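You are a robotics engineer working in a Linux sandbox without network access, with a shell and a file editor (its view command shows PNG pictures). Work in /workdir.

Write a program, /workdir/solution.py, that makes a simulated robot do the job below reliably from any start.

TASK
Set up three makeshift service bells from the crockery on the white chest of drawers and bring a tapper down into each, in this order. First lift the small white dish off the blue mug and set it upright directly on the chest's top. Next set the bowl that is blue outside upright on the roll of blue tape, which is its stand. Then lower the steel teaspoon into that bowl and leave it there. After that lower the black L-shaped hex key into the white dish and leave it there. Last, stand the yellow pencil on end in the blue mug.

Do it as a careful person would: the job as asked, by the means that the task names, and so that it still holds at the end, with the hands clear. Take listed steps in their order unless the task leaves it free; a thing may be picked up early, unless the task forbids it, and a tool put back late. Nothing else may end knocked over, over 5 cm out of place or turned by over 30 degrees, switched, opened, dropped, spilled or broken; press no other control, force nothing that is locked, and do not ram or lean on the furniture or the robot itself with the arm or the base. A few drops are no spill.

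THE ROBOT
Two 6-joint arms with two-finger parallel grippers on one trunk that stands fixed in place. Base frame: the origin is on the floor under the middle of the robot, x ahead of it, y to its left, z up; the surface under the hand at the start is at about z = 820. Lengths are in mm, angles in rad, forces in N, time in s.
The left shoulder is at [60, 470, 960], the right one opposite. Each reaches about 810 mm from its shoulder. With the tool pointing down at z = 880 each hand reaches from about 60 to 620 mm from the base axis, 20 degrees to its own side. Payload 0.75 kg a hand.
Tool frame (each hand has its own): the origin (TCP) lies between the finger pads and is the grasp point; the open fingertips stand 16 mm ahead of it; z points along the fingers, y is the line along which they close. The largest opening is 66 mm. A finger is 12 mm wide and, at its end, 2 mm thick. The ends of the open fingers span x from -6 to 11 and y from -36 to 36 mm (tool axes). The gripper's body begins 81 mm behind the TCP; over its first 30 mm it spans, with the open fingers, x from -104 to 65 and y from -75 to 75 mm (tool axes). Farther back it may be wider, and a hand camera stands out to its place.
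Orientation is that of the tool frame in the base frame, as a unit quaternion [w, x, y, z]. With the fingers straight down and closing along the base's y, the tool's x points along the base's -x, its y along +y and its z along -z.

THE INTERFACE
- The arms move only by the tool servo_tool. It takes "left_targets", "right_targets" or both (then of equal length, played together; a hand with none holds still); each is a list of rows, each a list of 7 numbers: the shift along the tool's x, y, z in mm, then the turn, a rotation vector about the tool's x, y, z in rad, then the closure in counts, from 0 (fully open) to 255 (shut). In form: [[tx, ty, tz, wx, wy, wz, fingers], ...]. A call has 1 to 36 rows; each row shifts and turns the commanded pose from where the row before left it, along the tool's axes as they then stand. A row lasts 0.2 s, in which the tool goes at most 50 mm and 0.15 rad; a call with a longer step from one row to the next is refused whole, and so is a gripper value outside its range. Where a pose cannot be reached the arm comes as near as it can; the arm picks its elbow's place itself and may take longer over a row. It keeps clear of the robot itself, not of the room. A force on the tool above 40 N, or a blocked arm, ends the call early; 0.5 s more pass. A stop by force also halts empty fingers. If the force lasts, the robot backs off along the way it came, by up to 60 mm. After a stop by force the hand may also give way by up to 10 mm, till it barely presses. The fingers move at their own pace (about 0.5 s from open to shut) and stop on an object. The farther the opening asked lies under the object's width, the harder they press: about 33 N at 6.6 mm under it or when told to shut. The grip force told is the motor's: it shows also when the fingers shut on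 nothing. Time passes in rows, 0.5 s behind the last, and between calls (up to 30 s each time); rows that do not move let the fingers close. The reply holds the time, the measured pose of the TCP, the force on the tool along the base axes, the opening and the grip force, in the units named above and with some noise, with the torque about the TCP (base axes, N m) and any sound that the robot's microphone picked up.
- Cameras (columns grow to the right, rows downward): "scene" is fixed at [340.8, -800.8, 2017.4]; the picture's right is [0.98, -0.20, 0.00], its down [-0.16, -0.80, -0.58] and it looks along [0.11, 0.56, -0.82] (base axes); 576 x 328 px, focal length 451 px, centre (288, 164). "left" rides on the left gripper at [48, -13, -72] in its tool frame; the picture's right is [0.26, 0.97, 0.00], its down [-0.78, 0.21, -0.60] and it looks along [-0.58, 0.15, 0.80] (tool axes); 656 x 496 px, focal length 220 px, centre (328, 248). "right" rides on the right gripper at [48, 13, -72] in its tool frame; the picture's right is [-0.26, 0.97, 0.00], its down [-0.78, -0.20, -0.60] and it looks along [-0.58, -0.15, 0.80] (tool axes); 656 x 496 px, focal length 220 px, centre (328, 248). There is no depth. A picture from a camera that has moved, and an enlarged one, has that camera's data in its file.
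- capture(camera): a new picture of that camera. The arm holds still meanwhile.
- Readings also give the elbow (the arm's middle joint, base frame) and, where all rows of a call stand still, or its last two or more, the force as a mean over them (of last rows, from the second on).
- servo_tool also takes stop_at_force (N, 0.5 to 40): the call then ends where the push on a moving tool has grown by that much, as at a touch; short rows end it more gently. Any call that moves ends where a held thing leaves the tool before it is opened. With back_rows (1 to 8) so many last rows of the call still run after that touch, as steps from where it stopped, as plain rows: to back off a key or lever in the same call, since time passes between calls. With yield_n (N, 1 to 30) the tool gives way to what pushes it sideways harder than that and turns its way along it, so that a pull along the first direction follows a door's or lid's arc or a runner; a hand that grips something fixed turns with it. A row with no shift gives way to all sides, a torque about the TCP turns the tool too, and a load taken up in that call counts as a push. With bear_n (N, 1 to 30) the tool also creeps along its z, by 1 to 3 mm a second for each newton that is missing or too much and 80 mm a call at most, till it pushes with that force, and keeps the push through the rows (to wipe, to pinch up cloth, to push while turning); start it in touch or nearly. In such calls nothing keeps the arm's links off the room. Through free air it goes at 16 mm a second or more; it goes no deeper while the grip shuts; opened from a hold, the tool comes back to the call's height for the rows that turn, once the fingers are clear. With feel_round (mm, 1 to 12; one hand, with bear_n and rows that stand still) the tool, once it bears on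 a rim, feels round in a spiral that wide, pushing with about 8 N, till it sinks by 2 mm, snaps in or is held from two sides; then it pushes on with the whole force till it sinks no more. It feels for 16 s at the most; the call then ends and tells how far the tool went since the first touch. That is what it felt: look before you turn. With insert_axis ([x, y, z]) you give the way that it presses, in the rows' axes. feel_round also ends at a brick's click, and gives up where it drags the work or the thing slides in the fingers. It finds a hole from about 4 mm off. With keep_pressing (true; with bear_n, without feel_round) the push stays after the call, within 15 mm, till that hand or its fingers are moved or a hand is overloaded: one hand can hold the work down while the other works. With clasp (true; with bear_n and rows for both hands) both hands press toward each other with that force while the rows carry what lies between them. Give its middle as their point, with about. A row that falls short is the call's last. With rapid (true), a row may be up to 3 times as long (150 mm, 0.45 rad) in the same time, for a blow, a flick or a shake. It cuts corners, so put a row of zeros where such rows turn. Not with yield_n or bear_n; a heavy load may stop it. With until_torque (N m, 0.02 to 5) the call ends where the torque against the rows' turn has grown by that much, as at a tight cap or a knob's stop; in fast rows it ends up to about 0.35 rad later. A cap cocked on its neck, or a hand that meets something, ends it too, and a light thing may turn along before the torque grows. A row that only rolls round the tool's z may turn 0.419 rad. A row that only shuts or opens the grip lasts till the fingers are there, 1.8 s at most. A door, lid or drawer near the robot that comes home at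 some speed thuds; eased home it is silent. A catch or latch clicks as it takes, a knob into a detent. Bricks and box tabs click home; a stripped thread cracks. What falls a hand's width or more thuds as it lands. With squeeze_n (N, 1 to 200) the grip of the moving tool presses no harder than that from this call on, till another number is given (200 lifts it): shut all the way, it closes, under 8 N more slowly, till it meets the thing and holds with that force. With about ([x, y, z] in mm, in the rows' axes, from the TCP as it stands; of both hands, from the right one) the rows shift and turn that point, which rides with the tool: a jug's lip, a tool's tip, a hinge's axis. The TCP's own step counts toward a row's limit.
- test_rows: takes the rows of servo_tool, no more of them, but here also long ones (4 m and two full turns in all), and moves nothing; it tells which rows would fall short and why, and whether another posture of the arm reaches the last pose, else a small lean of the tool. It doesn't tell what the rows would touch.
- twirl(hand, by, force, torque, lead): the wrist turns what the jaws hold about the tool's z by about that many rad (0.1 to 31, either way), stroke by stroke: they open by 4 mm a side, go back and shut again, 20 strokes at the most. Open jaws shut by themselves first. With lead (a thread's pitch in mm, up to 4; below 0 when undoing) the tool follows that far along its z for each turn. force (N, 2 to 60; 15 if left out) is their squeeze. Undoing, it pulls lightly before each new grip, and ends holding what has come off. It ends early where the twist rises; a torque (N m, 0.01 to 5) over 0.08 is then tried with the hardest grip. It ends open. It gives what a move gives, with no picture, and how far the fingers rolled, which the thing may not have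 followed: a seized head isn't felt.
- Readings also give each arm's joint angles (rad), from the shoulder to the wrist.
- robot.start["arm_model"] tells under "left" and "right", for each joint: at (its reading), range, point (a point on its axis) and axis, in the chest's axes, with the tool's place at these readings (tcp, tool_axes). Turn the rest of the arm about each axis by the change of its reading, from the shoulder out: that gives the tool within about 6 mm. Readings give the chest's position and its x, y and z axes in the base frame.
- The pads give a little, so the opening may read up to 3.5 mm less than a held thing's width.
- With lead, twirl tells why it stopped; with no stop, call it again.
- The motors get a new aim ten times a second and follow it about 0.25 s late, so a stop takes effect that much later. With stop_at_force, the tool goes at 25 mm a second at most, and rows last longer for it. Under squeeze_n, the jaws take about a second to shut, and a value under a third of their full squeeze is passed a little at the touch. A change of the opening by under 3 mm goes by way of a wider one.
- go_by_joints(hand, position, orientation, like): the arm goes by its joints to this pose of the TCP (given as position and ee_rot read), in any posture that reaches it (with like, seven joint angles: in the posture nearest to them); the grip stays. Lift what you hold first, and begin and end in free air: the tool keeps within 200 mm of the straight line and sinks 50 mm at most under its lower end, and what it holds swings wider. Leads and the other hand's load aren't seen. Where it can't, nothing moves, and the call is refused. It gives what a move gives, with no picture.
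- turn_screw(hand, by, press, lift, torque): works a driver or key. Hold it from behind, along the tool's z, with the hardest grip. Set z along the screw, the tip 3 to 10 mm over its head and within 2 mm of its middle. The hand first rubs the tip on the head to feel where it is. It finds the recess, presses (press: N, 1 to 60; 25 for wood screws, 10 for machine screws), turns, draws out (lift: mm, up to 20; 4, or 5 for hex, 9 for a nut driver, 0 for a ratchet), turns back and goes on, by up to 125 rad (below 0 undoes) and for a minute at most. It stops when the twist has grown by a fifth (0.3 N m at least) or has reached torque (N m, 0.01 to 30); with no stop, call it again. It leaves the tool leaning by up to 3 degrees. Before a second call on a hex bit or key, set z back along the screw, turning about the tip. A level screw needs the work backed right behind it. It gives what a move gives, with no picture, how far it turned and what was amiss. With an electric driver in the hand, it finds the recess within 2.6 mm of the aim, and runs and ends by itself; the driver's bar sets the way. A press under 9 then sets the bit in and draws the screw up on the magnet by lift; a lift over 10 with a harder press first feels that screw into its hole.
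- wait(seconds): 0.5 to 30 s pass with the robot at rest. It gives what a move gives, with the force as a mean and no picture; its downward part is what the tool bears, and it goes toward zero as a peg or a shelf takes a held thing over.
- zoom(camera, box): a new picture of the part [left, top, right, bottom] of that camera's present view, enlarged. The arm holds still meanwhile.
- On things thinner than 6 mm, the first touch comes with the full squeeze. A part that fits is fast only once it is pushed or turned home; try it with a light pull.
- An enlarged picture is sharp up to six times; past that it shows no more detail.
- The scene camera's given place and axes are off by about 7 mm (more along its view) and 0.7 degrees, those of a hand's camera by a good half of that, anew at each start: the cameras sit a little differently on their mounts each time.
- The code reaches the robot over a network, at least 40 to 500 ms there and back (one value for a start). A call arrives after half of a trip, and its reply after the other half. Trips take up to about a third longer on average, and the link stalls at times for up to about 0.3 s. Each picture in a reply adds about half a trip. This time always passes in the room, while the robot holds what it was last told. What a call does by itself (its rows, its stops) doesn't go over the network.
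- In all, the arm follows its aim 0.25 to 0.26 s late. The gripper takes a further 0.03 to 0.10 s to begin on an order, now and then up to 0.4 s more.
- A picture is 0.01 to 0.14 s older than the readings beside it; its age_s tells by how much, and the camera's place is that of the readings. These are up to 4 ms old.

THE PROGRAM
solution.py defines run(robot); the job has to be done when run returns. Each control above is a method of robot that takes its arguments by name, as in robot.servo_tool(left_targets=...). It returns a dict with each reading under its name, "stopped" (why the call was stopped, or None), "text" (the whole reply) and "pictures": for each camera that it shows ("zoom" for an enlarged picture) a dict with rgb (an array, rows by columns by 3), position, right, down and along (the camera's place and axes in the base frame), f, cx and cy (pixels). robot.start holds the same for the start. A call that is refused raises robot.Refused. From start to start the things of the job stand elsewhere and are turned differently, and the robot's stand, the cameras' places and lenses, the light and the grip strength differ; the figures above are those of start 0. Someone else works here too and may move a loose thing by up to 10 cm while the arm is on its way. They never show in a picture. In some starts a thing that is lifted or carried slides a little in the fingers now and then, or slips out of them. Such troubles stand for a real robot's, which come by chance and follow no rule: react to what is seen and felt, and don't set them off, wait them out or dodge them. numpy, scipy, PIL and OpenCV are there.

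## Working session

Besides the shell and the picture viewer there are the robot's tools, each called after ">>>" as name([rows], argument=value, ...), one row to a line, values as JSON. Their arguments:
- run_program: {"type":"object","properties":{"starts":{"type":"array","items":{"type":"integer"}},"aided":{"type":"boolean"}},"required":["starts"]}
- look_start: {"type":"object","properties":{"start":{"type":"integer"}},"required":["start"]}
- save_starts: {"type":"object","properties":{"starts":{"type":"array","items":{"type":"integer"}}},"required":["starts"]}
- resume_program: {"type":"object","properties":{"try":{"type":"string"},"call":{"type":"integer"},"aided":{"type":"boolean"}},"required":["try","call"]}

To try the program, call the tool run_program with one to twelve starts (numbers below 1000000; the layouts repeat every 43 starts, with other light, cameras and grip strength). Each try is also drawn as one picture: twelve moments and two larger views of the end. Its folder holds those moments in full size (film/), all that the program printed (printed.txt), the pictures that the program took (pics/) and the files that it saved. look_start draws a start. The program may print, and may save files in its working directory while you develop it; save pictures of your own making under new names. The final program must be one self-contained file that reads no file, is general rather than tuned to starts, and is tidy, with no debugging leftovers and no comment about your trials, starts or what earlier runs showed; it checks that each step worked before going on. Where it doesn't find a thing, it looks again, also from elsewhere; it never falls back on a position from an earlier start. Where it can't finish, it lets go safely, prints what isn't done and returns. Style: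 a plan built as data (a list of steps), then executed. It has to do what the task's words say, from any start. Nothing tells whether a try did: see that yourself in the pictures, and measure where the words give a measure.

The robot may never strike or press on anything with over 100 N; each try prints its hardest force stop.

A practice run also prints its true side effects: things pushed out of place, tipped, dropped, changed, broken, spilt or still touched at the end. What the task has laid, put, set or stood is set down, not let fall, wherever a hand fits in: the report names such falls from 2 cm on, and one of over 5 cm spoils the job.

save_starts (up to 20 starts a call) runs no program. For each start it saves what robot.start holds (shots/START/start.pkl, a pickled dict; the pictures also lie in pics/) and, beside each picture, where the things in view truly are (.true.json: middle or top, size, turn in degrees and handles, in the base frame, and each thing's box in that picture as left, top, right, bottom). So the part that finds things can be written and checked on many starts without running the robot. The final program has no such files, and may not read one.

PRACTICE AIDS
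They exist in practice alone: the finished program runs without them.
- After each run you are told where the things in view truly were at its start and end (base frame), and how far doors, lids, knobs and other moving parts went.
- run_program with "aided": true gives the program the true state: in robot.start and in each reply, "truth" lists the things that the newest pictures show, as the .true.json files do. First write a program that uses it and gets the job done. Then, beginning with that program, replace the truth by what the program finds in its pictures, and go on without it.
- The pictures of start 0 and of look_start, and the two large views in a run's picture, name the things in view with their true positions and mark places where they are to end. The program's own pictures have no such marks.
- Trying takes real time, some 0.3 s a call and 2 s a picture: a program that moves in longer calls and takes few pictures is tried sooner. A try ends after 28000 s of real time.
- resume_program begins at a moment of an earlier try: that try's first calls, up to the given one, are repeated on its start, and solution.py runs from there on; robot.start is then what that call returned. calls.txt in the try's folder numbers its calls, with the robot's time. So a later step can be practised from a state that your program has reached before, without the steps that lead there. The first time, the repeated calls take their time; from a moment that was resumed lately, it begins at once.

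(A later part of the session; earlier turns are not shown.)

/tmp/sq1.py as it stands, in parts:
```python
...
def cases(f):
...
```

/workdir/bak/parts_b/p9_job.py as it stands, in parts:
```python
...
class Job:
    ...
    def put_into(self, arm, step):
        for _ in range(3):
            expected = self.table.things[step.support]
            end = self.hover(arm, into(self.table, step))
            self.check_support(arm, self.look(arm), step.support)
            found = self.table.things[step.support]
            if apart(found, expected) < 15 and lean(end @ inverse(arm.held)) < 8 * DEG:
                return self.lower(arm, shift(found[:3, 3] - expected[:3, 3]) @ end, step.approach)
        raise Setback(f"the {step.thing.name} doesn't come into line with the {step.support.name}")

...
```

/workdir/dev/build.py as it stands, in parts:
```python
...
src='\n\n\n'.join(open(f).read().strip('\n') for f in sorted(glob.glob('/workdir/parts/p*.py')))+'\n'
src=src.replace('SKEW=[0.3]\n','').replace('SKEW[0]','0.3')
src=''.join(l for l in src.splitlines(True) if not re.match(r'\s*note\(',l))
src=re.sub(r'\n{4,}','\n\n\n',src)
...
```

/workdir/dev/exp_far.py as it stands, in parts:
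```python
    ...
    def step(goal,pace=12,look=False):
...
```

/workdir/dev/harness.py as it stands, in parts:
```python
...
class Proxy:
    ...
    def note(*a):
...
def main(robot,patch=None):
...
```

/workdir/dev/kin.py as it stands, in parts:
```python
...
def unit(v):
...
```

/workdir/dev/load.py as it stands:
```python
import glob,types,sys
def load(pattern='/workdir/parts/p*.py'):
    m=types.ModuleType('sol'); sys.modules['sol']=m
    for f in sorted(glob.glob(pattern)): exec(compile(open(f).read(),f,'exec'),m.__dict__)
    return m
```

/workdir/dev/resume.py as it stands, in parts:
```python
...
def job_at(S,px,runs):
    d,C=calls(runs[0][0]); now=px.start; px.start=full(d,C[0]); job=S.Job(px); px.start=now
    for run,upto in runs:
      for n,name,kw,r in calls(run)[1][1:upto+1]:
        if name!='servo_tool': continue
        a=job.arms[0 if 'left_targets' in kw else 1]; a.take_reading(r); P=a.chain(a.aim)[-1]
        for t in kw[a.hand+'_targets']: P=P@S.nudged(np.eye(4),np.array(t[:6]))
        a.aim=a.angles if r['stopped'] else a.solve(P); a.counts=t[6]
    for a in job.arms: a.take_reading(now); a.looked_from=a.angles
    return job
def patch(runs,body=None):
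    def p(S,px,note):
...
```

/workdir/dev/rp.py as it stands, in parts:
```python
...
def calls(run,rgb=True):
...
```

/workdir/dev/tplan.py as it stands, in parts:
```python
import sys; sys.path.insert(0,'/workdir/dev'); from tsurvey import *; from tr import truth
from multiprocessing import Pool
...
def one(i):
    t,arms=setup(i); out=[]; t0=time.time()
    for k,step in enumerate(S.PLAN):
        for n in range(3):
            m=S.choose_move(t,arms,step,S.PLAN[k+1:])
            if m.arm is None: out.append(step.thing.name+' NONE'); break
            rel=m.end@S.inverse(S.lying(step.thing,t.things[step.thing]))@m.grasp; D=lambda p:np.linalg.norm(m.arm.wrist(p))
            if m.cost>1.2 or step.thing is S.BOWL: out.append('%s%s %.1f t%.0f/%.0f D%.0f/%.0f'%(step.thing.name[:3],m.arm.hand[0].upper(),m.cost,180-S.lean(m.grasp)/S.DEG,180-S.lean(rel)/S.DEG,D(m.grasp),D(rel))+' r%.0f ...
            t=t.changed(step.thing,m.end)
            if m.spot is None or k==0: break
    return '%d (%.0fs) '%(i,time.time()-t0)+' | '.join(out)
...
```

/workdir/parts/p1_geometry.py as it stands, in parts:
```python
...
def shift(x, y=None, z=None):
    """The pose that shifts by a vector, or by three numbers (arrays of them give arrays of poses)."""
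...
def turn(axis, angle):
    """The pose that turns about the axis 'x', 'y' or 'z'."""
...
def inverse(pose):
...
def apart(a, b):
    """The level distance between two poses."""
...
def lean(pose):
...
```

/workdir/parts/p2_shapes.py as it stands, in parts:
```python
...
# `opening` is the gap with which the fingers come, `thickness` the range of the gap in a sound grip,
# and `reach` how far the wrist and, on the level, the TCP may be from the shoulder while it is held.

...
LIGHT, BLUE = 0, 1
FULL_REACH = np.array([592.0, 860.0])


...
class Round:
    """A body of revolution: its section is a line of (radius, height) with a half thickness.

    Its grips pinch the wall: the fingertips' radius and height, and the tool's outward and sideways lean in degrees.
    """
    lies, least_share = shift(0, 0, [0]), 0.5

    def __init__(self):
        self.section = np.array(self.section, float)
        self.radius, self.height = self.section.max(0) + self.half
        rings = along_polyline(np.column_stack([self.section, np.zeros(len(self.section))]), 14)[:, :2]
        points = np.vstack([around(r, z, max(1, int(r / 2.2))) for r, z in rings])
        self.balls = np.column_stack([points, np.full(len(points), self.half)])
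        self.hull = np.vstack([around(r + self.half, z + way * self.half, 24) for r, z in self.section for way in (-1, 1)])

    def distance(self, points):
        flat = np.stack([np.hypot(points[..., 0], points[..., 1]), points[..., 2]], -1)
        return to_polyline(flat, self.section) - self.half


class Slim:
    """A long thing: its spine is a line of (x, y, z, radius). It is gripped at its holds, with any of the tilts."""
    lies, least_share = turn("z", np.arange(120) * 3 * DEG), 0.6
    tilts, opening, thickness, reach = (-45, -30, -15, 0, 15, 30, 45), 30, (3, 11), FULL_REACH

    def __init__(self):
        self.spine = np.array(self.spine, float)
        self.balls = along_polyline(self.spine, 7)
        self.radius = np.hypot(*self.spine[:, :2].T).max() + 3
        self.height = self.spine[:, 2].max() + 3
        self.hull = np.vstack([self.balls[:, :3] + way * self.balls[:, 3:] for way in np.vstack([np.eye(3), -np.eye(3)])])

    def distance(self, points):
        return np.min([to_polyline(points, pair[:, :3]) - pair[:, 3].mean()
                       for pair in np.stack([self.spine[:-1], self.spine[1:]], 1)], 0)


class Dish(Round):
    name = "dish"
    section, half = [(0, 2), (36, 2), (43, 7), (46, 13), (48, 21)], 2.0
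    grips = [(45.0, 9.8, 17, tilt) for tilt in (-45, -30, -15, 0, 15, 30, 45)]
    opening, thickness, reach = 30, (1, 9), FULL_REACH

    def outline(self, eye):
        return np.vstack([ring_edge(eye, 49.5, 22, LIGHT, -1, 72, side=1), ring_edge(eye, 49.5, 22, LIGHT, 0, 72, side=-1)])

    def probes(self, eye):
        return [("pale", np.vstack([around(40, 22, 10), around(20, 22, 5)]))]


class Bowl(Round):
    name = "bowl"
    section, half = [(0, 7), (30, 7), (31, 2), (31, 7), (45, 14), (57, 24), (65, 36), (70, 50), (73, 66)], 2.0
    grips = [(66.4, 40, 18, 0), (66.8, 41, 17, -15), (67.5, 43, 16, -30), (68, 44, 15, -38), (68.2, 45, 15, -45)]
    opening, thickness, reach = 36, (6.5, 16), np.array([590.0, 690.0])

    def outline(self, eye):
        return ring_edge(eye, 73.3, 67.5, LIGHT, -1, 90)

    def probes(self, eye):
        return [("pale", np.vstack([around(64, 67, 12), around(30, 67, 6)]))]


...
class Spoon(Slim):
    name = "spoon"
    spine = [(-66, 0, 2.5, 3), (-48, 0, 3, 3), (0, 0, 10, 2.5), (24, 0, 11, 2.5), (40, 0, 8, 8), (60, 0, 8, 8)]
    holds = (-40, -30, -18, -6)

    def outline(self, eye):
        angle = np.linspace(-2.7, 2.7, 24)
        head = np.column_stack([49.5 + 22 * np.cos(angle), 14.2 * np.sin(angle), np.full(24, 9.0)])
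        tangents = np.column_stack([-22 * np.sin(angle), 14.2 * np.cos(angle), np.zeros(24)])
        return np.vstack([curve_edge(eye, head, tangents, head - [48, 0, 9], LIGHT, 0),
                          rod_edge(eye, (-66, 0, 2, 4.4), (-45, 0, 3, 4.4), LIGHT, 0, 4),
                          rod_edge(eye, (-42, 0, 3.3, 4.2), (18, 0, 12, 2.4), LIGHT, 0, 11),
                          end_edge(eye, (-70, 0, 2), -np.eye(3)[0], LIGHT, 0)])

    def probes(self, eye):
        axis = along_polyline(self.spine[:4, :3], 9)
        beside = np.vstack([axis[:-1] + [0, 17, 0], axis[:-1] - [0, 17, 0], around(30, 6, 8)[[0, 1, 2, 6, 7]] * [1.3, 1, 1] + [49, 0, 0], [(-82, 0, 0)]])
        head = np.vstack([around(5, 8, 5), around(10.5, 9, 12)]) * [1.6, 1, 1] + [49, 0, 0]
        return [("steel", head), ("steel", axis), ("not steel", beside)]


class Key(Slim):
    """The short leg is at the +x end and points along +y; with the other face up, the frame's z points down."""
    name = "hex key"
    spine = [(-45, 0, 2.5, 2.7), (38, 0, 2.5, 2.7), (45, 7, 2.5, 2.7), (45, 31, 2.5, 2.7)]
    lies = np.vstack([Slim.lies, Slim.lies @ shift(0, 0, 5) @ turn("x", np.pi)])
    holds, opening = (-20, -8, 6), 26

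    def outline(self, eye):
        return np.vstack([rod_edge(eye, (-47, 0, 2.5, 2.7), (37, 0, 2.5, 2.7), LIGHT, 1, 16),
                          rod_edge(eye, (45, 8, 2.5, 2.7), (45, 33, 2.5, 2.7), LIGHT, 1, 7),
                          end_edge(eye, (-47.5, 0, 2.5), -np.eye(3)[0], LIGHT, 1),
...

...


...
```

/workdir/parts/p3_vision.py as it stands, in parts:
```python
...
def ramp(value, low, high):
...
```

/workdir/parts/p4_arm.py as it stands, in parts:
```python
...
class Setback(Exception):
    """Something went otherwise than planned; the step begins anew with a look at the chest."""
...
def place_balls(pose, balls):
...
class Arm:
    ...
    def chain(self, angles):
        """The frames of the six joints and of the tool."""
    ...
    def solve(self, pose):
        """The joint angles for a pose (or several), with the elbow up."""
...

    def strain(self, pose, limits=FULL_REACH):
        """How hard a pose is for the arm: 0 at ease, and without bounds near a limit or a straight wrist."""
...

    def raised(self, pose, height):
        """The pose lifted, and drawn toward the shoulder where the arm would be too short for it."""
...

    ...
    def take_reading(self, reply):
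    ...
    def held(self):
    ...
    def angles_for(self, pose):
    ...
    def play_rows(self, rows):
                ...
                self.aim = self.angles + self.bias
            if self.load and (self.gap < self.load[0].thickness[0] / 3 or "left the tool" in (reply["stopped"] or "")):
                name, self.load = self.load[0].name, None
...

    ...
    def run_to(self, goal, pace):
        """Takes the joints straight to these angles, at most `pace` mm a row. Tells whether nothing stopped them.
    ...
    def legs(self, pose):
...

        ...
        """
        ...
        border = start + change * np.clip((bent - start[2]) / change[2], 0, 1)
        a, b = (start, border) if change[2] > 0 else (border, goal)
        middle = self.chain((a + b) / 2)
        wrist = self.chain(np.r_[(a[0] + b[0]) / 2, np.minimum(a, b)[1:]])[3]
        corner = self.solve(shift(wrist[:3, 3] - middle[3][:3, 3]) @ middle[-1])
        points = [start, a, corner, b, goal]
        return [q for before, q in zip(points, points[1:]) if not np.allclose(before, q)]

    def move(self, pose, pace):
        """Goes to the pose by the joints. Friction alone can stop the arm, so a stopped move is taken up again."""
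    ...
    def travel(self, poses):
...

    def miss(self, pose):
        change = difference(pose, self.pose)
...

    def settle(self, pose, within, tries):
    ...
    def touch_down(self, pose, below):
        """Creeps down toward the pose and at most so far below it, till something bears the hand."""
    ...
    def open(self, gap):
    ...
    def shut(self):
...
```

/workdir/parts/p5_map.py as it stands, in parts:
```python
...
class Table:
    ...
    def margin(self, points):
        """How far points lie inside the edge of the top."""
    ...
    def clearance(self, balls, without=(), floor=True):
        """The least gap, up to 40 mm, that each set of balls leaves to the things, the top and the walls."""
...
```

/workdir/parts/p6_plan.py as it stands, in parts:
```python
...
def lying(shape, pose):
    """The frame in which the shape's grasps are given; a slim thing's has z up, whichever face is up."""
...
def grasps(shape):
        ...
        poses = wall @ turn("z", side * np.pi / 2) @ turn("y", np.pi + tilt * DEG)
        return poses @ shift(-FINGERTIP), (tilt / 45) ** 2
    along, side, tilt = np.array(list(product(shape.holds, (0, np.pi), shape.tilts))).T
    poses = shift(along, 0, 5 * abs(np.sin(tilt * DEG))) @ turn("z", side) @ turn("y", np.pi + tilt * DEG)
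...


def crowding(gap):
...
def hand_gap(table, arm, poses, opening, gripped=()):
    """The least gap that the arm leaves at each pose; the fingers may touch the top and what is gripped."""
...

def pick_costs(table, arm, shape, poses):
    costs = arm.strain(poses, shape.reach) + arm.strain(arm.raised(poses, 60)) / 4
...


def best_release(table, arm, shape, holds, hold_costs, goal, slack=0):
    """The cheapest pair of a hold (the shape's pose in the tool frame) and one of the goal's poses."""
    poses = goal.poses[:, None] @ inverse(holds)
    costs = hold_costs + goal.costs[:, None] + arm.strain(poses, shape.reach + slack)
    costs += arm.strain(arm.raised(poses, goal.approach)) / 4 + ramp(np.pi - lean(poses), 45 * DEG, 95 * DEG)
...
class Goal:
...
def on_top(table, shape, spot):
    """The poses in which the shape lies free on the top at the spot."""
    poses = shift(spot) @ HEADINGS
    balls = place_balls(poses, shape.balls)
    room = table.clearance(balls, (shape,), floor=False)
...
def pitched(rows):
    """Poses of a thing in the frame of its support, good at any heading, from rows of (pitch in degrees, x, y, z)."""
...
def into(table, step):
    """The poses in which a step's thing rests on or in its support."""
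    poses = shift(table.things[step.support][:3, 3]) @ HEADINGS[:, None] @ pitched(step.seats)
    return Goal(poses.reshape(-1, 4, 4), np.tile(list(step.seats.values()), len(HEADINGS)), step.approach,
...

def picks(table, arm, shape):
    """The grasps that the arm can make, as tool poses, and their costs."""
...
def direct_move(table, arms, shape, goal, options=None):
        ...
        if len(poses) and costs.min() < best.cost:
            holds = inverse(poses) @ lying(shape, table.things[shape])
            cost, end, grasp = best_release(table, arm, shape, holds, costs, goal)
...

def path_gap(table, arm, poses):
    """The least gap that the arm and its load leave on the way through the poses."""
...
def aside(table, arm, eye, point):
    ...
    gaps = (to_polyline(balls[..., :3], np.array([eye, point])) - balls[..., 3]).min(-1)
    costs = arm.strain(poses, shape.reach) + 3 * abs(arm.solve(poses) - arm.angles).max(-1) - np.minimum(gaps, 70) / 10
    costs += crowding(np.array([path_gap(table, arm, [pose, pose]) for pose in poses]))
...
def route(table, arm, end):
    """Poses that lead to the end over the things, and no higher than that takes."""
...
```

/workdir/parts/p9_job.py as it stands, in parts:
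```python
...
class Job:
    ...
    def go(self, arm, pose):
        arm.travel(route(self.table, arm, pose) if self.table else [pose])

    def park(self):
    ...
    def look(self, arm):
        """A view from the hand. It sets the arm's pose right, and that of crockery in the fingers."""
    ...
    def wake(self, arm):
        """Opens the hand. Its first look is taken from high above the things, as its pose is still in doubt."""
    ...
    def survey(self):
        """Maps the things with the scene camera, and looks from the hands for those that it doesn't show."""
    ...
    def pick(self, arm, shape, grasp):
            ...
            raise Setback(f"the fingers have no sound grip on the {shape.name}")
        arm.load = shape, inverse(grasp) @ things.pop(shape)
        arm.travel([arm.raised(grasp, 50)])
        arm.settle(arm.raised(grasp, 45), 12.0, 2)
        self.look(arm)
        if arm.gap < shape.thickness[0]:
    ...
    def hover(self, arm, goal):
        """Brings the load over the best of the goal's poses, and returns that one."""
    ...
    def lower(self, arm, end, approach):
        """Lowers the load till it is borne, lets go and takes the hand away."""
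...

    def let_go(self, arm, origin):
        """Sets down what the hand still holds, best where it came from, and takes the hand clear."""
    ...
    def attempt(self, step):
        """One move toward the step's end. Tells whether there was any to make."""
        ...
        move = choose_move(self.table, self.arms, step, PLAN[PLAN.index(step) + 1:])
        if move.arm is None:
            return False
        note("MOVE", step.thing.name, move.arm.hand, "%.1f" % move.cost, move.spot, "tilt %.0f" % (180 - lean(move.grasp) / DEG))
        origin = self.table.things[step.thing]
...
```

View /workdir/out/a.png

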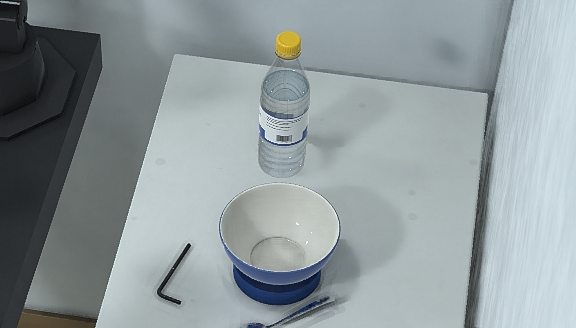

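```bash
cd /workdir; cat > /tmp/e2.py <<'E'
import sys; sys.path.insert(0,'/workdir/dev'); from ed import *
# shapes
sub('p2_shapes','''# and `reach` how far the wrist and, on the level, the TCP may be from the shoulder while it is held.''',
 '''# and `leverage` the most (see Arm.leverage) at which an arm can lift it.''')
sub('p2_shapes','FULL_REACH = np.array([592.0, 860.0])\n','')
sub('p2_shapes','''    lies, least_share = shift(0, 0, [0]), 0.5
''','''    lies = faces = shift(0, 0, [0])
    least_share, leverage = 0.5, np.inf
''')
sub('p2_shapes','''    lies, least_share = turn("z", np.arange(120) * 3 * DEG), 0.6
    tilts, opening, thickness, reach = (-45, -30, -15, 0, 15, 30, 45), 30, (3, 11), FULL_REACH
''','''    lies, faces = turn("z", np.arange(120) * 3 * DEG), shift(0, 0, [0])
    least_share, leverage = 0.6, np.inf
    tilts, opening, thickness = (-45, -30, -15, 0, 15, 30, 45), 30, (3, 11)
''')
sub('p2_shapes','opening, thickness, reach = 30, (1, 9), FULL_REACH','opening, thickness = 30, (1, 9)')
sub('p2_shapes','opening, thickness, reach = 36, (6.5, 16), np.array([590.0, 690.0])','opening, thickness, leverage = 36, (6.5, 16), 1200.0')
sub('p2_shapes','''    holds = (-40, -30, -18, -6)
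''','''    holds, thickness = (-40, -30, -18, -6), (1, 11)     # the fingers may roll it onto its edge
''')
sub('p2_shapes','''    lies = np.vstack([Slim.lies, Slim.lies @ shift(0, 0, 5) @ turn("x", np.pi)])
''','''    faces = shift(0, [0, 31], [0, 5]) @ turn("x", [0, np.pi])
    lies = np.vstack([Slim.lies @ face for face in faces])
''')
# arm
cut('p4_arm','    def strain(','    def raised(','''    def leverage(self, pose):
        """What a load costs the shoulder: the level distances of the wrist and of the TCP from it, added up."""
        return np.linalg.norm(self.wrist(pose)[..., :2], axis=-1) + apart(pose, shift(self.shoulder))

    def strain(self, pose, leverage=np.inf, slack=0):
        """How hard a pose is for the arm: 0 at ease, and without bounds near a limit or a straight wrist."""
        _, reach, elbow, twist, bend, roll = np.moveaxis(self.solve(pose), -1, 0)
        parts = np.array([ramp(np.linalg.norm(self.wrist(pose), axis=-1) - slack, 530, 592),
                          ramp(self.leverage(pose) - leverage - 2 * slack, -110, 25),
                          ramp(reach, 1.25, 1.39), ramp(elbow, 2.4, 2.8), ramp(abs(twist), 1.2, 2.5),
                          ramp(-bend, -0.6, -0.22), ramp(bend, 1.95, 2.15), ramp(abs(roll), 2.6, 2.95)])
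        return np.where(parts.max(0) < 1, (parts ** 3 + 2 * parts ** 16).sum(0), np.inf)

''')
sub('p4_arm','self.gap < self.load[0].thickness[0] / 3 or','self.gap < 0.6 or')
sub('p4_arm','''        a, b = (start, border) if change[2] > 0 else (border, goal)
        middle = self.chain((a + b) / 2)
        wrist = self.chain(np.r_[(a[0] + b[0]) / 2, np.minimum(a, b)[1:]])[3]
        corner = self.solve(shift(wrist[:3, 3] - middle[3][:3, 3]) @ middle[-1])
        points = [start, a, corner, b, goal]
''','''        first, last = (start, border) if change[2] > 0 else (border, goal)
        stairs = np.linspace(first, last, 2 + (int(abs(last - first)[1] / 0.09) if self.load else 0))
        points = [start, first]
        for a, b in zip(stairs, stairs[1:]):
            middle = self.chain((a + b) / 2)
            wrist = self.chain(np.r_[(a[0] + b[0]) / 2, np.minimum(a, b)[1:]])[3]
            points += [self.solve(shift(wrist[:3, 3] - middle[3][:3, 3]) @ middle[-1]), b]
        points.append(goal)
''')
sub('p4_arm','''    def miss(self''','''    def slide(self, pose):
        """Draws the load along the top to the pose, in short steps and with the hand pulling up a little."""
        for _ in range(int(apart(pose, self.pose) / 6) + 1):
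            left = (pose - self.pose)[:3, 3] * [1, 1, 0]
            if np.linalg.norm(left) > 5:
                self.run_to(self.angles_for(shift(6 * UP - left * max(1 - 10 / np.linalg.norm(left), 0)) @ pose), 12.0)

    def miss(self''')
# plan
cut('p6_plan','def pick_costs(','def best_release(','''def slides(table, arm, shape, poses):
    """For each grasp, the pose to which the hand draws the shape along the top till it can lift it, and the cost."""
    excess = np.maximum(arm.leverage(poses) - shape.leverage, 0)
    if not excess.any():
        return poses, excess
    inward = -unit(arm.wrist(poses) * [1, 1, 0])
    ways = np.array([inward @ turn("z", angle)[:3, :3] * excess[:, None] / 2 / np.cos(angle) for angle in (0, 0.7, -0.7)])
    ends = shift(ways) @ poses
    room = table.clearance(place_balls(shift(ways) @ table.things[shape], shape.balls), (shape,), floor=False)
    costs = crowding(np.minimum(room, hand_gap(table, arm, ends, shape.opening, (shape,))))
    costs = np.where(excess > 0, costs + np.linalg.norm(ways, axis=-1) / 40, 0)
    return ends[costs.argmin(0), np.arange(len(poses))], costs.min(0)


def pick_costs(table, arm, shape, poses):
    costs = arm.strain(poses)
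    able = np.isfinite(costs)
    ends, sliding = slides(table, arm, shape, poses[able])
    gaps = [hand_gap(table, arm, arm.raised(poses[able], h), shape.opening, (shape,)) for h in (0, 40)]
    costs[able] += crowding(np.min(gaps, 0)) + sliding + arm.strain(arm.raised(ends, 60), shape.leverage + 20) / 4
    return costs


''')
sub('p6_plan','arm.strain(poses, shape.reach + slack)','arm.strain(poses, shape.leverage, slack)')
sub('p6_plan','arm.strain(poses, shape.reach) + 3','arm.strain(poses, shape.leverage) + 3')
sub('p6_plan','''    poses = shift(spot) @ HEADINGS
''','''    poses = (shift(spot) @ HEADINGS[:, None] @ shape.faces).reshape(-1, 4, 4)
''')
cut('p6_plan','    poses = shift(table.things[step.support][:3, 3]) @ HEADINGS','def picks(','''    seats = (pitched(step.seats) @ step.thing.faces[:, None]).reshape(-1, 4, 4)
    poses = (shift(table.things[step.support][:3, 3]) @ HEADINGS[:, None] @ seats).reshape(-1, 4, 4)
    return Goal(poses, np.resize(list(step.seats.values()), len(poses)), step.approach,
                table.things[step.support][2, 3] + step.lowest)


''')
sub('p6_plan','holds = inverse(poses) @ lying(shape, table.things[shape])','holds = inverse(poses) @ table.things[shape]')
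sub('p9_job','''        arm.load = shape, inverse(grasp) @ things.pop(shape)
        arm.travel([arm.raised(grasp, 50)])
        arm.settle(arm.raised(grasp, 45), 12.0, 2)
''','''        (nearer,), _ = slides(self.table, arm, shape, grasp[None])
        note("slide", (nearer - grasp)[:3, 3], arm.leverage(grasp))
        arm.load = shape, inverse(grasp) @ things.pop(shape)
        if apart(nearer, grasp) > 5:
            arm.slide(nearer)
        arm.travel([arm.raised(nearer, 50)])
        arm.settle(arm.raised(nearer, 45), 12.0, 2)
''')
E
python /tmp/e2.py; sed -i "s/' r%.0f\/%.0f'%(S.apart(m.grasp,S.shift(m.arm.shoulder)),S.apart(rel,S.shift(m.arm.shoulder)))/' s%.0f\/%.0f'%(m.arm.leverage(m.grasp),m.arm.leverage(rel))/; s/S.inverse(S.lying(step.thing,t.things\[step.thing\]))/S.inverse(t.things[step.thing])/" dev/tplan.py; grep -n "\.reach" parts/*; time python dev/tplan.py
```

```text
0 (9s) bowL 0.4 t23/23 D567/514 s1189/1069
1 (16s) bowR 6.2 t47/47 D558/454 s1254/888> | bowL 0.0 t18/18 D530/434 s1102/893
2 (19s) bowR 3.7 t18/18 D562/561 s1161/1146> | bowL 1.7 t40/40 D570/464 s1246/1013
3 (13s) bowL 0.2 t18/18 D564/511 s1170/1043 | penL 2.2 t12/12 D531/519 s1091/1050>
4 (20s) bowR 1.7 t18/18 D554/507 s1148/1003> | bowL 0.0 t18/18 D509/426 s1048/861 | spoR 2.1 t15/15 D553/552 s1139/1147>
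5 (15s) bowR 2.0 t23/23 D546/499 s1146/1029> | bowL 0.1 t18/18 D548/517 s1137/1061
6 (11s) bowR 1.4 t34/34 D535/563 s1167/1204 | spoL 1.2 t15/37 D547/494 s1118/1065
7 (5s) bowL 0.3 t18/18 D568/491 s1178/995
8 (25s) bowR 3.2 t18/18 D543/529 s1127/1098> | bowL 1.7 t40/40 D570/454 s1246/992 | spoR 1.9 t15/15 D449/520 s925/1080>
9 (15s) bowR 2.9 t23/23 D575/549 s1203/1130> | bowL 0.0 t18/18 D525/482 s1091/989
10 (8s) bowL 0.0 t18/18 D546/500 s1134/1031
11 (9s) bowL 0.2 t18/18 D559/496 s1159/1023
12 (14s) bowR 2.3 t34/34 D557/526 s1208/1124> | bowL 0.0 t18/18 D532/417 s1105/856
13 (33s) disR 1.2 t34/34 D495/578 s929/1259> | bowR 2.6 t18/18 D497/510 s1030/1058> | bowL 1.1 t34/34 D496/559 s1069/1196 | spoL 3.1 t30/52 D557/569 s1204/1276
14 (22s) disR 1.2 t34/34 D460/578 s890/1259> | bowR 2.9 t18/18 D562/562 s1165/1165> | bowL 0.8 t34/34 D566/502 s1209/1039 | spoR 2.2 t0/0 D547/543 s1082/1076>
15 (13s) disR 2.1 t34/34 D520/577 s1009/1258> | bowL 1.1 t34/34 D565/548 s1206/1167 | spoL 2.1 t0/45 D552/577 s1093/1279 | penR 1.3 t12/93 D557/524 s1138/1075
16 (17s) bowR 2.1 t23/23 D573/524 s1202/1077> | bowL 0.0 t18/18 D512/486 s1064/1001 | hexL 1.9 t0/0 D442/530 s870/1049>
17 (15s) bowR 1.6 t18/18 D460/515 s945/1068> | bowL 0.1 t18/18 D554/500 s1150/1014 | spoL 1.3 t30/0 D572/562 s1207/1083
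18 (24s) bowR 4.1 t40/40 D570/529 s1260/1101> | bowL 0.0 t18/18 D539/468 s1119/955 | hexL 2.9 t15/15 D433/517 s906/1045> | hexR 1.3 t30/45 D571/501 s1208/1069
19 (9s) bowR 0.4 t18/18 D558/562 s1157/1158 | spoR 1.5 t15/37 D399/580 s822/1261 | hexR 1.2 t30/4 D519/521 s1061/1029
20 (13s) bowR 2.3 t34/34 D554/518 s1197/1119> | bowL 0.0 t18/18 D495/439 s1017/879
21 (8s) bowL 0.0 t18/18 D510/524 s1060/1081
22 (24s) bowR 1.9 t23/23 D566/493 s1188/1041> | bowL 0.0 t18/18 D495/488 s998/996 | spoR 4.1 t30/30 D581/513 s1225/1106>
23 (10s) bowL 0.1 t18/18 D554/346 s1148/696
24 (7s) bowL 0.0 t18/18 D542/490 s1125/1006
25 (17s) bowL 1.9 t47/47 D561/507 s1250/1030
26 (16s) bowR 2.4 t18/18 D545/561 s1131/1163> | bowL 0.5 t23/23 D570/503 s1196/1045
27 (9s) bowL 0.0 t18/18 D498/522 s1033/1076
28 (7s) bowL 0.0 t18/18 D537/420 s1115/864
29 (8s) bowL 0.2 t18/18 D566/504 s1174/1038
30 (9s) bowL 0.0 t18/18 D507/453 s1049/934
31 (7s) bowL 0.1 t18/18 D548/463 s1136/946
real	3m48.444s
user	7m17.754s
sys	0m5.002s
```

```bash
cd /workdir; cat > /tmp/e3.py <<'E'
import sys; sys.path.insert(0,'/workdir/dev'); from ed import *
sub('p6_plan','''SKEW=[0.3]
''','')
sub('p6_plan','SKEW[0]','0.3')
sub('p6_plan','''        return poses @ shift(-FINGERTIP), (tilt / 45) ** 2
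    along''','''        return poses @ shift(-FINGERTIP), (tilt / 45) ** 2 + (tilt / 42) ** 8
    along''')
sub('p6_plan','''def path_gap(''','''def best_sweep(table, arms, shape):
    """A stroke of the shut fingers that pushes a hemmed-in slim thing into the open: the arm and its two poses."""
    frame, best = lying(shape, table.things[shape]), (np.inf, None, None, None)
    along, tilt, roll, spin = np.array(list(product((-0.75, -0.4, 0, 0.35), (-25, 0, 25), (0, 20, 35), range(4)))).T
    for arm, side in product(arms, (1, -1)):
        stroke = shift(60 * side * frame[:3, 1])
        firsts = frame @ shift(along * shape.radius, -13 * side, 0) @ turn("x", -side * roll * DEG)
        firsts = firsts @ turn("y", np.pi + tilt * DEG) @ turn("z", spin * np.pi / 2) @ shift(-FINGERTIP)
        way = np.array([firsts @ shift(0, 0, -back) for back in (0, 30, 60, 100)] + [stroke @ firsts])
        balls = place_balls(stroke @ table.things[shape], shape.balls)
        room = min(table.clearance(balls, (shape,), floor=False), table.margin(balls[:, :3]).min() - 20)
        costs = arm.strain(way).max(0) + crowding(hand_gap(table, arm, way, 0, (shape,)).min(0)) + crowding(room)
        costs += along ** 2
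        if costs.min() < best[0]:
            best = costs.min(), arm, way[0, costs.argmin()], way[-1, costs.argmin()]
    return best[1:]


def path_gap(''')
sub('p9_job','''    def let_go(self''','''    def sweep(self, shape):
        """Pushes a slim thing that no grasp reaches into the open. Tells whether there was a way to."""
        arm, first, last = best_sweep(self.table, self.arms, shape)
        if arm is None:
            return False
        note("SWEEP", arm.hand, first[:3, 3], last[:3, 3], "tilt %.0f" % (180 - lean(first) / DEG))
        self.wake(arm)
        self.go(arm, first @ shift(0, 0, -100))
        self.look(arm)
        arm.shut()
        for back in (60, 30, 12):
            arm.settle(first @ shift(0, 0, -back), 3.0, 3)
        arm.touch_down(first, 12)
        arm.slide(shift(-8 * UP) @ last)
        arm.travel([arm.pose @ shift(0, 0, -70)])
        return True

    def let_go(self''')
sub('p9_job','''        if move.arm is None:
            return False
''','''        if move.arm is None:
            return isinstance(step.thing, Slim) and self.sweep(step.thing)
''')
E
python /tmp/e3.py; sed -i "/SKEW/d" dev/build.py; cat >> /tmp/z.py <<'E'
import time; t0=time.time(); a,f,l=S.best_sweep(t,arms,S.SPOON); print(a.hand,f,l[:3,3],time.time()-t0)
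E
python /tmp/z.py | tail -4; cat > solution.py <<'E'
import os, sys
os.environ['OMP_NUM_THREADS']='1'; os.environ['OPENBLAS_NUM_THREADS']='1'
sys.path.insert(0,'/workdir/dev')
import harness, resume
def run(robot): harness.main(robot,resume.patch([('018_start20',253)]))
E
tail -1 runs/018_start20/calls.txt
```

```text
left [[ -0.6   0.8   0.4 484.5]
 [  0.8   0.5   0.2 127.9]
 [ -0.    0.4  -0.9 834.5]
 [  0.    0.    0.    1. ]] [518.1  78.2 834.5] 0.3077273368835449
253 440.0 s zoom
```

>>> resume_program(try="018_start20", call=253, aided=true)

```text
start 20: the program ran to its end; ended at 748 s after 190 calls; force stops 1, the hardest at 40 N; side effects: masking tape was pushed out of place; picture: runs/023_start20/film.png
truly, at the start (base frame, mm): small dish middle [470.0, -179.0, 926.0], turned 90.0 degrees; white chest top top [511.0, 150.0, 820.0], turned -90.0 degrees; cereal bowl middle [627.0, -54.0, 854.0], turned -55.0 degrees; masking tape middle [494.0, 219.0, 832.0], turned -165.0 degrees; teaspoon middle [326.0, 9.0, 827.0], turned -126.0 degrees; hex key middle [378.0, 191.0, 822.0], turned -106.0 degrees; pencil middle [341.0, -161.0, 824.0], turned 107.0 degrees; mug middle [470.0, -161.0, 867.0], turned 90.0 degrees; lid middle [470.0, 411.0, 1030.0], turned -110.0 degrees; water bottle middle [470.0, 411.0, 926.0], turned -110.0 degrees
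truly, at the end (base frame, mm): small dish middle [401.0, -42.0, 831.0], turned 133.0 degrees; white chest top top [511.0, 150.0, 820.0], turned -90.0 degrees; cereal bowl middle [419.0, 193.0, 870.0], turned -4.0 degrees; masking tape middle [419.0, 193.0, 832.0], turned -154.0 degrees; teaspoon middle [381.0, 179.0, 886.0], turned -12.0 degrees; hex key middle [371.0, 193.0, 822.0], turned -99.0 degrees; pencil middle [341.0, -161.0, 824.0], turned 107.0 degrees; mug middle [470.0, -161.0, 867.0], turned 90.0 degrees; lid middle [470.0, 411.0, 1030.0], turned -110.0 degrees
truly, parts that move: top white chest drawer slides from 0 (shut) to 343 (open) mm: 0 at the start, 0 to 0 on the way, 0 at the end; second white chest drawer slides from 0 (shut) to 343 (open) mm: 0 at the start, 0 to 0 on the way, 0 at the end
Setback: the hex key is not where it was.
Setback: the bowl has slid in the fingers.
Not done: lower the hex key into the dish.
Not done: stand the pencil on end in the mug.
```

```bash
cd /workdir; grep -v "locate\|MAP" runs/023_start20/notes.txt | cut -c1-200 | head -40
```

```text
   4 map mug? 0.99 dish? 0.99 bowl? 0.80 tape? 0.77 bott? 0.73 
   4 map penc? 0.98 hex ? 1.00 spoo? 0.63 
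   5 TRUTH dish [401 -42 831] y133 t0 | bowl [493 222 871] y-57 t2 | tape [493 222 832] y-165 t0 | poon [359  10 827] y-118 t5 |  key [378 191 822] y-106 t0 | ncil [ 341 -161  824] y107 t0 | mug [ 470
   5 MOVE spoon left 0.6 None tilt 15 
  10 find spoon 0.83/0.88/1.34 [-2.8  4.3  0.1 -0.   0.  -0.1]  @ [359  10] z[819 835] y-118 t5
  14 find spoon 0.73/0.90/1.48 [-0.4  2.4  0.1 -0.   0.   1.4]  @ [359  10] z[819 835] y-118 t5
  20 descend [ 3.7  1.6 -0.8] [ 2.4  3.7 -0.8  0.1 -0.   0.5] 
  24 touch [8.2 2.2 0.9 0.9 0.9] 
  26 shut 7.8 [-2.   2.9  0.8  0.2  0.4  0.5]  @ [355  12] z[819 836] y-115 t5
  26 slide [0. 0. 0.] 1027.7596747069783 
  34 find bowl 0.83/0.27/0.87 [ 0.7 -0.1  0.2 -0.   0.  -0. ]  @ [501 240] z[ 922 1040] y-120 t50
  37 find bowl 0.84/0.92/0.97 [-0.2  0.2  0.   0.1 -0.1  0.1]  @ [501 240] z[ 922 1040] y-120 t50
  49 descend [63.4 37.1 15.  -1.3] [-0.1  7.7 -1.3  0.2  0.1  1. ] 
  53 no touch [11.7  7.8  3.7 -0.4 -4.6] 
  53 release [-0.6  0.6 -4.6  0.1  0.   0.2]  @ [502 243] z[838 945] y-120 t43
  59 map mug 0.99 dish 0.91 bowl 0.85 tape 0.78 bott 0.73 
  59 map penc 0.99 hex  1.00 spoo 0.75 
  60 TRUTH dish [401 -42 831] y133 t0 | bowl [493 222 871] y-57 t1 | tape [493 222 832] y-165 t0 | poon [503 246 883] y-120 t34 |  key [378 191 822] y-106 t0 | ncil [ 341 -161  824] y107 t0 | mug [ 47
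  60 MOVE hex key left 0.4 None tilt 15 
  63 find hex key 1.00/0.48/2.17 [-1.   0.2 -0.   0.   0.   0.2]  @ [378 191] z[820 825] y-106 t0
  67 find hex key 0.16/1.00/0.11 [-11.5   3.3  -0.   -0.   -0.   -3.4]  @ [378 191] z[820 825] y-106 t0
  67 SETBACK the hex key is not where it was  @ [378 191] z[820 825] y-106 t0
  72 map mug 0.99 dish 0.87 bowl? 0.92 tape? 0.75 bott 0.73 
  72 map penc 0.99 hex  1.00 spoo? 0.67 
  72 TRUTH dish [401 -42 831] y133 t0 | bowl [425 192 874] y-50 t12 | tape [424 191 832] y-159 t0 | poon [429 215 890] y-108 t44 |  key [378 191 822] y-106 t0 | ncil [ 341 -161  824] y107 t0 | mug [ 4
  72 MOVE bowl left 0.0 None tilt 31 
  74 find bowl 0.73/0.83/2.27 [ 0.8 -1.8 -0.7 -1.3  1.  -0.1]  @ [425 192] z[825 923] y-50 t12
  78 find bowl 0.84/0.87/2.44 [ 1.4 -0.9  1.4 -0.3 -2.7 -0.4]  @ [425 192] z[822 927] y-51 t13
  84 descend [24.6  8.8 -3.2] [-1.1  4.3 -3.2  0.4  0.4  0.2] 
  85 shut 9.8 [-1.4  4.4 -4.2  0.5  0.5  0.1]  @ [424 201] z[810 944] y-45 t22
  85 slide [0. 0. 0.] 858.5449608917851 
  88 load bowl 0.63 0.56 [-7.  -3.4  4.8  2.4 -1.4  2.5] gap 3.3  @ [430 190] z[863 975] y-43 t13
  88 SETBACK the bowl has slid in the fingers  @ [430 190] z[863 975] y-43 t13
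 106 load bowl 0.65 0.58 [-1.9 -2.5 -3.1  1.6  0.5  1.5] gap 3.3  @ [611 503] z[831 906] y7 t2
 112 load bowl 0.68 0.52 [ 0.5 -0.4 -1.4  1.  -0.7 -1. ] gap 3.3  @ [620 493] z[844 928] y7 t6
 116 descend [27.2  8.5  7.8 -2.1] [-2.6  6.5 -2.1  0.5  0.6  0.5] 
 127 no touch [ 10.9   9.    8.4   7.    6.1   5.7   0.6  -0.6  -4.4  -4.8 -14.9 -22.4] 
 127 release [ -4.3   7.2 -22.4   0.5   1.1   0.7]  @ [608 501] z[785 950] y5 t36
 128 STOP stopped in row 1 (left hand): the force on the tool passed its limit at 40 N (the readings 554.2433870069015 
 135 map mug 0.99 dish 0.90 bowl? 1.00 tape 1.00 bott 0.72 
```

```bash
cd /workdir; cat > /tmp/tt.py <<'E'
import sys; sys.path.insert(0,'/workdir/dev')
from rp import *
import numpy as np
np.set_printoptions(precision=0,suppress=True,linewidth=200)
d,C=calls(sys.argv[1]); lo,hi=map(int,sys.argv[2].split('-')); names=sys.argv[3:]
for n,name,kw,r in C:
    if lo<=n<=hi:
        h='left' if 'left_targets' in kw or kw.get('camera')=='left' else 'right'
        print(n,name[:5],h[0],len(kw.get(h+'_targets',[])),'t%.1f'%r.get('clock',0),np.array(r.get(h+'_position',0)),'F',np.array(r.get(h+'_ft_force',0)),'gap',r.get(h+'_finger_gap'),' '.join('%s %s t%.0f'%(t['name'][-4:],np.array(t['centre']),t['tilt']) for t in r.get('truth',[]) if any(x in t['name'] for x in names)),(r.get('stopped') or '')[:50])
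E
python /tmp/tt.py 023_start20 59-70 tape bowl key; ls runs/023_start20/pics | sed -n '1,60p' | grep png | tr '\n' ' '
```

```text
59 zoom r 0 t0.0 0 F 0 gap None bowl [493. 222. 871.] t1 tape [493. 222. 832.] t0  key [378. 191. 822.] t0 
60 servo l 5 t537.5 [  89.  206. 1047.] F [-1.  0. -7.] gap 30.4 bowl [493. 222. 871.] t1 tape [493. 222. 832.] t0  key [378. 191. 822.] t0 
61 servo l 3 t538.9 [  90.  204. 1047.] F [ 1. -8. -1.] gap 66.0 bowl [493. 222. 871.] t1 tape [493. 222. 832.] t0  key [378. 191. 822.] t0 
62 servo l 14 t542.4 [429. 222. 926.] F [-13.  10.  -0.] gap 66.0 bowl [493. 222. 871.] t1 tape [493. 222. 832.] t0  key [378. 191. 822.] t0 
63 captu l 0 t0.0 0 F 0 gap None bowl [493. 222. 871.] t1 tape [493. 222. 832.] t0  key [378. 191. 822.] t0 
64 servo l 10 t545.9 [369. 208. 874.] F [ 5. -3. 11.] gap 66.0 bowl [443. 210. 874.] t12 tape [443. 209. 832.] t0  key [378. 191. 822.] t0 
65 servo l 5 t547.5 [357. 185. 875.] F [-7. 14.  7.] gap 66.0 bowl [426. 194. 874.] t12 tape [426. 193. 832.] t0  key [378. 191. 822.] t0 
66 servo l 4 t548.9 [358. 176. 882.] F [-6.  6. -5.] gap 66.0 bowl [425. 192. 874.] t12 tape [424. 191. 832.] t0  key [378. 191. 822.] t0 
67 captu l 0 t0.0 0 F 0 gap None bowl [425. 192. 874.] t12 tape [424. 191. 832.] t0  key [378. 191. 822.] t0 
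68 servo l 4 t554.5 [349. 160. 932.] F [ 0.  1. -8.] gap 66.0 bowl [425. 192. 874.] t12 tape [424. 191. 832.] t0  key [378. 191. 822.] t0 
69 servo l 14 t557.9 [  35.  218. 1061.] F [ -0. -14.   5.] gap 66.0 bowl [425. 192. 874.] t12 tape [424. 191. 832.] t0  key [378. 191. 822.] t0 
70 captu r 0 t0.0 0 F 0 gap None bowl [425. 192. 874.] t12 tape [424. 191. 832.] t0  key [378. 191. 822.] t0 
291_zoom.png 293_scene.png 294_zoom.png 295_zoom.png 299_left.png 301_left.png 306_left.png 322_left.png 327_left.png 328_scene.png 329_zoom.png 330_zoom.png 335_left.png 339_left.png 351_scene.png 352_zoom.png 353_zoom.png 357_left.png 361_left.png 364_scene.png 365_zoom.png 366_zoom.png 368_left.png 372_left.png 383_left.png 402_left.png 408_left.png 430_scene.png 431_zoom.png 432_zoom.png 
```

```bash
cd /workdir; cat > /tmp/e4.py <<'E'
import sys; sys.path.insert(0,'/workdir/dev'); from ed import *
sub('p9_job','''        arm.travel(route(self.table, arm, pose) if self.table else [pose])
''','''        for _ in range(3):
            arm.travel(route(self.table, arm, pose) if self.table else [pose])
            if apart(arm.pose, pose) < 25:
                return
        raise Setback(f"the {arm.hand} arm doesn't get to where it is sent")
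''')
E
python /tmp/e4.py; python - <<'E'
s=open('/workdir/dev/resume.py').read()
s=s.replace("    for a in job.arms: a.take_reading(now); a.looked_from=a.angles\n","""    for a in job.arms:
        r=px.go_by_joints(hand=a.hand,position=now[a.hand+'_position'],orientation=now[a.hand+'_ee_rot']); a.take_reading(now); a.aim=a.looked_from=a.angles; a.take_reading(r)
""")
open('/workdir/dev/resume.py','w').write(s)
E
cat > dev/exp_sweep.py <<'E'
import numpy as np
def patch(cases):
  def p(S,px,note):
    DEG=S.DEG; attempt=S.Job.attempt; done=set()
    def hem(job,step):
        shape=step.thing
        if shape.name not in cases or shape in done: return attempt(job,step)
        done.add(shape); other,r=cases[shape.name]; other=getattr(S,other); T=job.table; c=T.things[other][:3,3]*[1,1,0]+820*S.UP
        opts=[]
        for a in np.arange(24)*15*DEG:
            u=np.array([np.cos(a),np.sin(a),0]); poses=(S.shift(c+u*(r+55))@S.turn('z',a+np.array([1,-1])*np.pi/2))
            balls=S.place_balls(poses,shape.balls); g=S.Goal(poses,S.crowding(T.clearance(balls,(shape,),floor=False)-4)+S.crowding(T.margin(balls[...,:3]).min(1)-10))
            m=S.direct_move(T,job.arms,shape,g); opts.append((m.cost,a,m,g,u))
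        _,a,m,g,u=min(opts,key=lambda o:o[0]); note('MOVE',shape.name,m.arm.hand,'%.1f'%m.cost,'HEM','tilt 0')
        job.pick(m.arm,shape,m.grasp); job.lower(m.arm,job.hover(m.arm,g),30); job.let_go(m.arm,c); job.survey()
        P=S.lying(shape,T.things[shape]); d=S.apart(P,T.things[other]); arm=m.arm; side=np.sign(P[:3,1]@-u)
        fs=P@S.shift(0,-13*side,0)@S.turn('x',side*np.array([25,25,25,25,10,10,10,10])*DEG)@S.turn('y',np.pi)@S.turn('z',np.arange(8)*np.pi/2)@S.shift(-S.FINGERTIP)
        ls=S.shift(-u*(d-r+8))@fs; k=np.argmin(arm.strain(fs)+arm.strain(ls)-S.hand_gap(T,arm,ls,0,(shape,))/5)
        bs=S.best_sweep; S.best_sweep=lambda *x:(arm,fs[k],ls[k]); job.sweep(shape); S.best_sweep=bs
        return True
    S.Job.attempt=hem
  return p
E
cat > solution.py <<'E'
import os, sys
os.environ['OMP_NUM_THREADS']='1'; os.environ['OPENBLAS_NUM_THREADS']='1'
sys.path.insert(0,'/workdir/dev')
import harness, exp_sweep
def run(robot): harness.main(robot,exp_sweep.patch({'spoon':('TAPE',78),'hex key':('TAPE',70),'pencil':('MUG',48)}))
E
```

```text
(no output)
```

>>> run_program(starts=[24,28], aided=true)

```text
start 24: the program ran to its end; ended at 847 s after 546 calls; force stops 10, the hardest at 40 N; side effects: none; picture: runs/024_start24/film.png
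truly, at the start (base frame, mm): small dish middle [564.0, -40.0, 926.0], turned 90.0 degrees; white chest top top [511.0, 200.0, 820.0], turned -90.0 degrees; cereal bowl middle [630.0, 128.0, 854.0], turned 92.0 degrees; masking tape middle [645.0, 351.0, 832.0], turned 46.0 degrees; teaspoon middle [332.0, 132.0, 827.0], turned -132.0 degrees; hex key middle [441.0, 254.0, 822.0], turned 3.0 degrees; pencil middle [397.0, -43.0, 824.0], turned -155.0 degrees; mug middle [564.0, -22.0, 867.0], turned 90.0 degrees
truly, at the end (base frame, mm): small dish middle [407.0, 64.0, 831.0], turned 117.0 degrees; white chest top top [511.0, 200.0, 820.0], turned -90.0 degrees; cereal bowl middle [665.0, 357.0, 870.0], turned 64.0 degrees; masking tape middle [665.0, 357.0, 832.0], turned 31.0 degrees; teaspoon middle [690.0, 347.0, 884.0], turned 147.0 degrees; hex key middle [396.0, 55.0, 838.0], turned 44.0 degrees; pencil middle [564.0, -57.0, 898.0], turned -113.0 degrees; mug middle [571.0, -21.0, 867.0], turned 89.0 degrees
truly, parts that move: top white chest drawer slides from 0 (shut) to 343 (open) mm: 0 at the start, 0 to 0 on the way, 0 at the end; second white chest drawer slides from 0 (shut) to 343 (open) mm: 0 at the start, 0 to 0 on the way, 0 at the end
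Setback: the bowl is not where it was.
Setback: the hex key has slipped from the fingers.
The three bells are set up, each with its tapper.

start 28: the program ran to its end; ended at 640 s after 338 calls; force stops 2, the hardest at 40 N; side effects: none; picture: runs/024_start28/film.png
truly, at the start (base frame, mm): small dish middle [553.0, -40.0, 926.0], turned 90.0 degrees; white chest top top [511.0, 200.0, 820.0], turned -90.0 degrees; cereal bowl middle [613.0, 110.0, 854.0], turned 90.0 degrees; masking tape middle [562.0, 297.0, 832.0], turned 105.0 degrees; teaspoon middle [336.0, 220.0, 827.0], turned -166.0 degrees; hex key middle [433.0, 388.0, 822.0], turned 107.0 degrees; pencil middle [430.0, 85.0, 824.0], turned -111.0 degrees; mug middle [553.0, -22.0, 867.0], turned 90.0 degrees
truly, at the end (base frame, mm): small dish middle [368.0, -71.0, 831.0], turned 88.0 degrees; white chest top top [511.0, 200.0, 820.0], turned -90.0 degrees; cereal bowl middle [569.0, 297.0, 871.0], turned 94.0 degrees; masking tape middle [568.0, 297.0, 832.0], turned 105.0 degrees; teaspoon middle [535.0, 292.0, 884.0], turned 15.0 degrees; hex key middle [502.0, 230.0, 822.0], turned 161.0 degrees; pencil middle [399.0, 92.0, 824.0], turned -137.0 degrees; mug middle [552.0, -23.0, 867.0], turned 90.0 degrees; top white chest drawer middle [445.0, 200.0, 696.0], slid to 0.0 (shut 0.0, open 343.0); second white chest drawer middle [444.0, 200.0, 527.0], slid to 0.0 (shut 0.0, open 343.0); water bottle middle [553.0, 550.0, 926.0], turned -110.0 degrees; lid middle [553.0, 550.0, 1030.0], turned -110.0 degrees
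truly, parts that move: top white chest drawer slides from 0 (shut) to 343 (open) mm: 0 at the start, 0 to 0 on the way, 0 at the end; second white chest drawer slides from 0 (shut) to 343 (open) mm: 0 at the start, 0 to 0 on the way, 0 at the end
Setback: the left arm doesn't get to where it is sent.
Setback: the left arm doesn't get to where it is sent.
Setback: the left arm doesn't get to where it is sent.
Setback: the left arm doesn't get to where it is sent.
Setback: the left arm doesn't get to where it is sent.
Setback: the left arm doesn't get to where it is sent.
Setback: the left arm doesn't get to where it is sent.
Setback: the left arm doesn't get to where it is sent.
Not done: lower the hex key into the dish.
Not done: stand the pencil on end in the mug.
```

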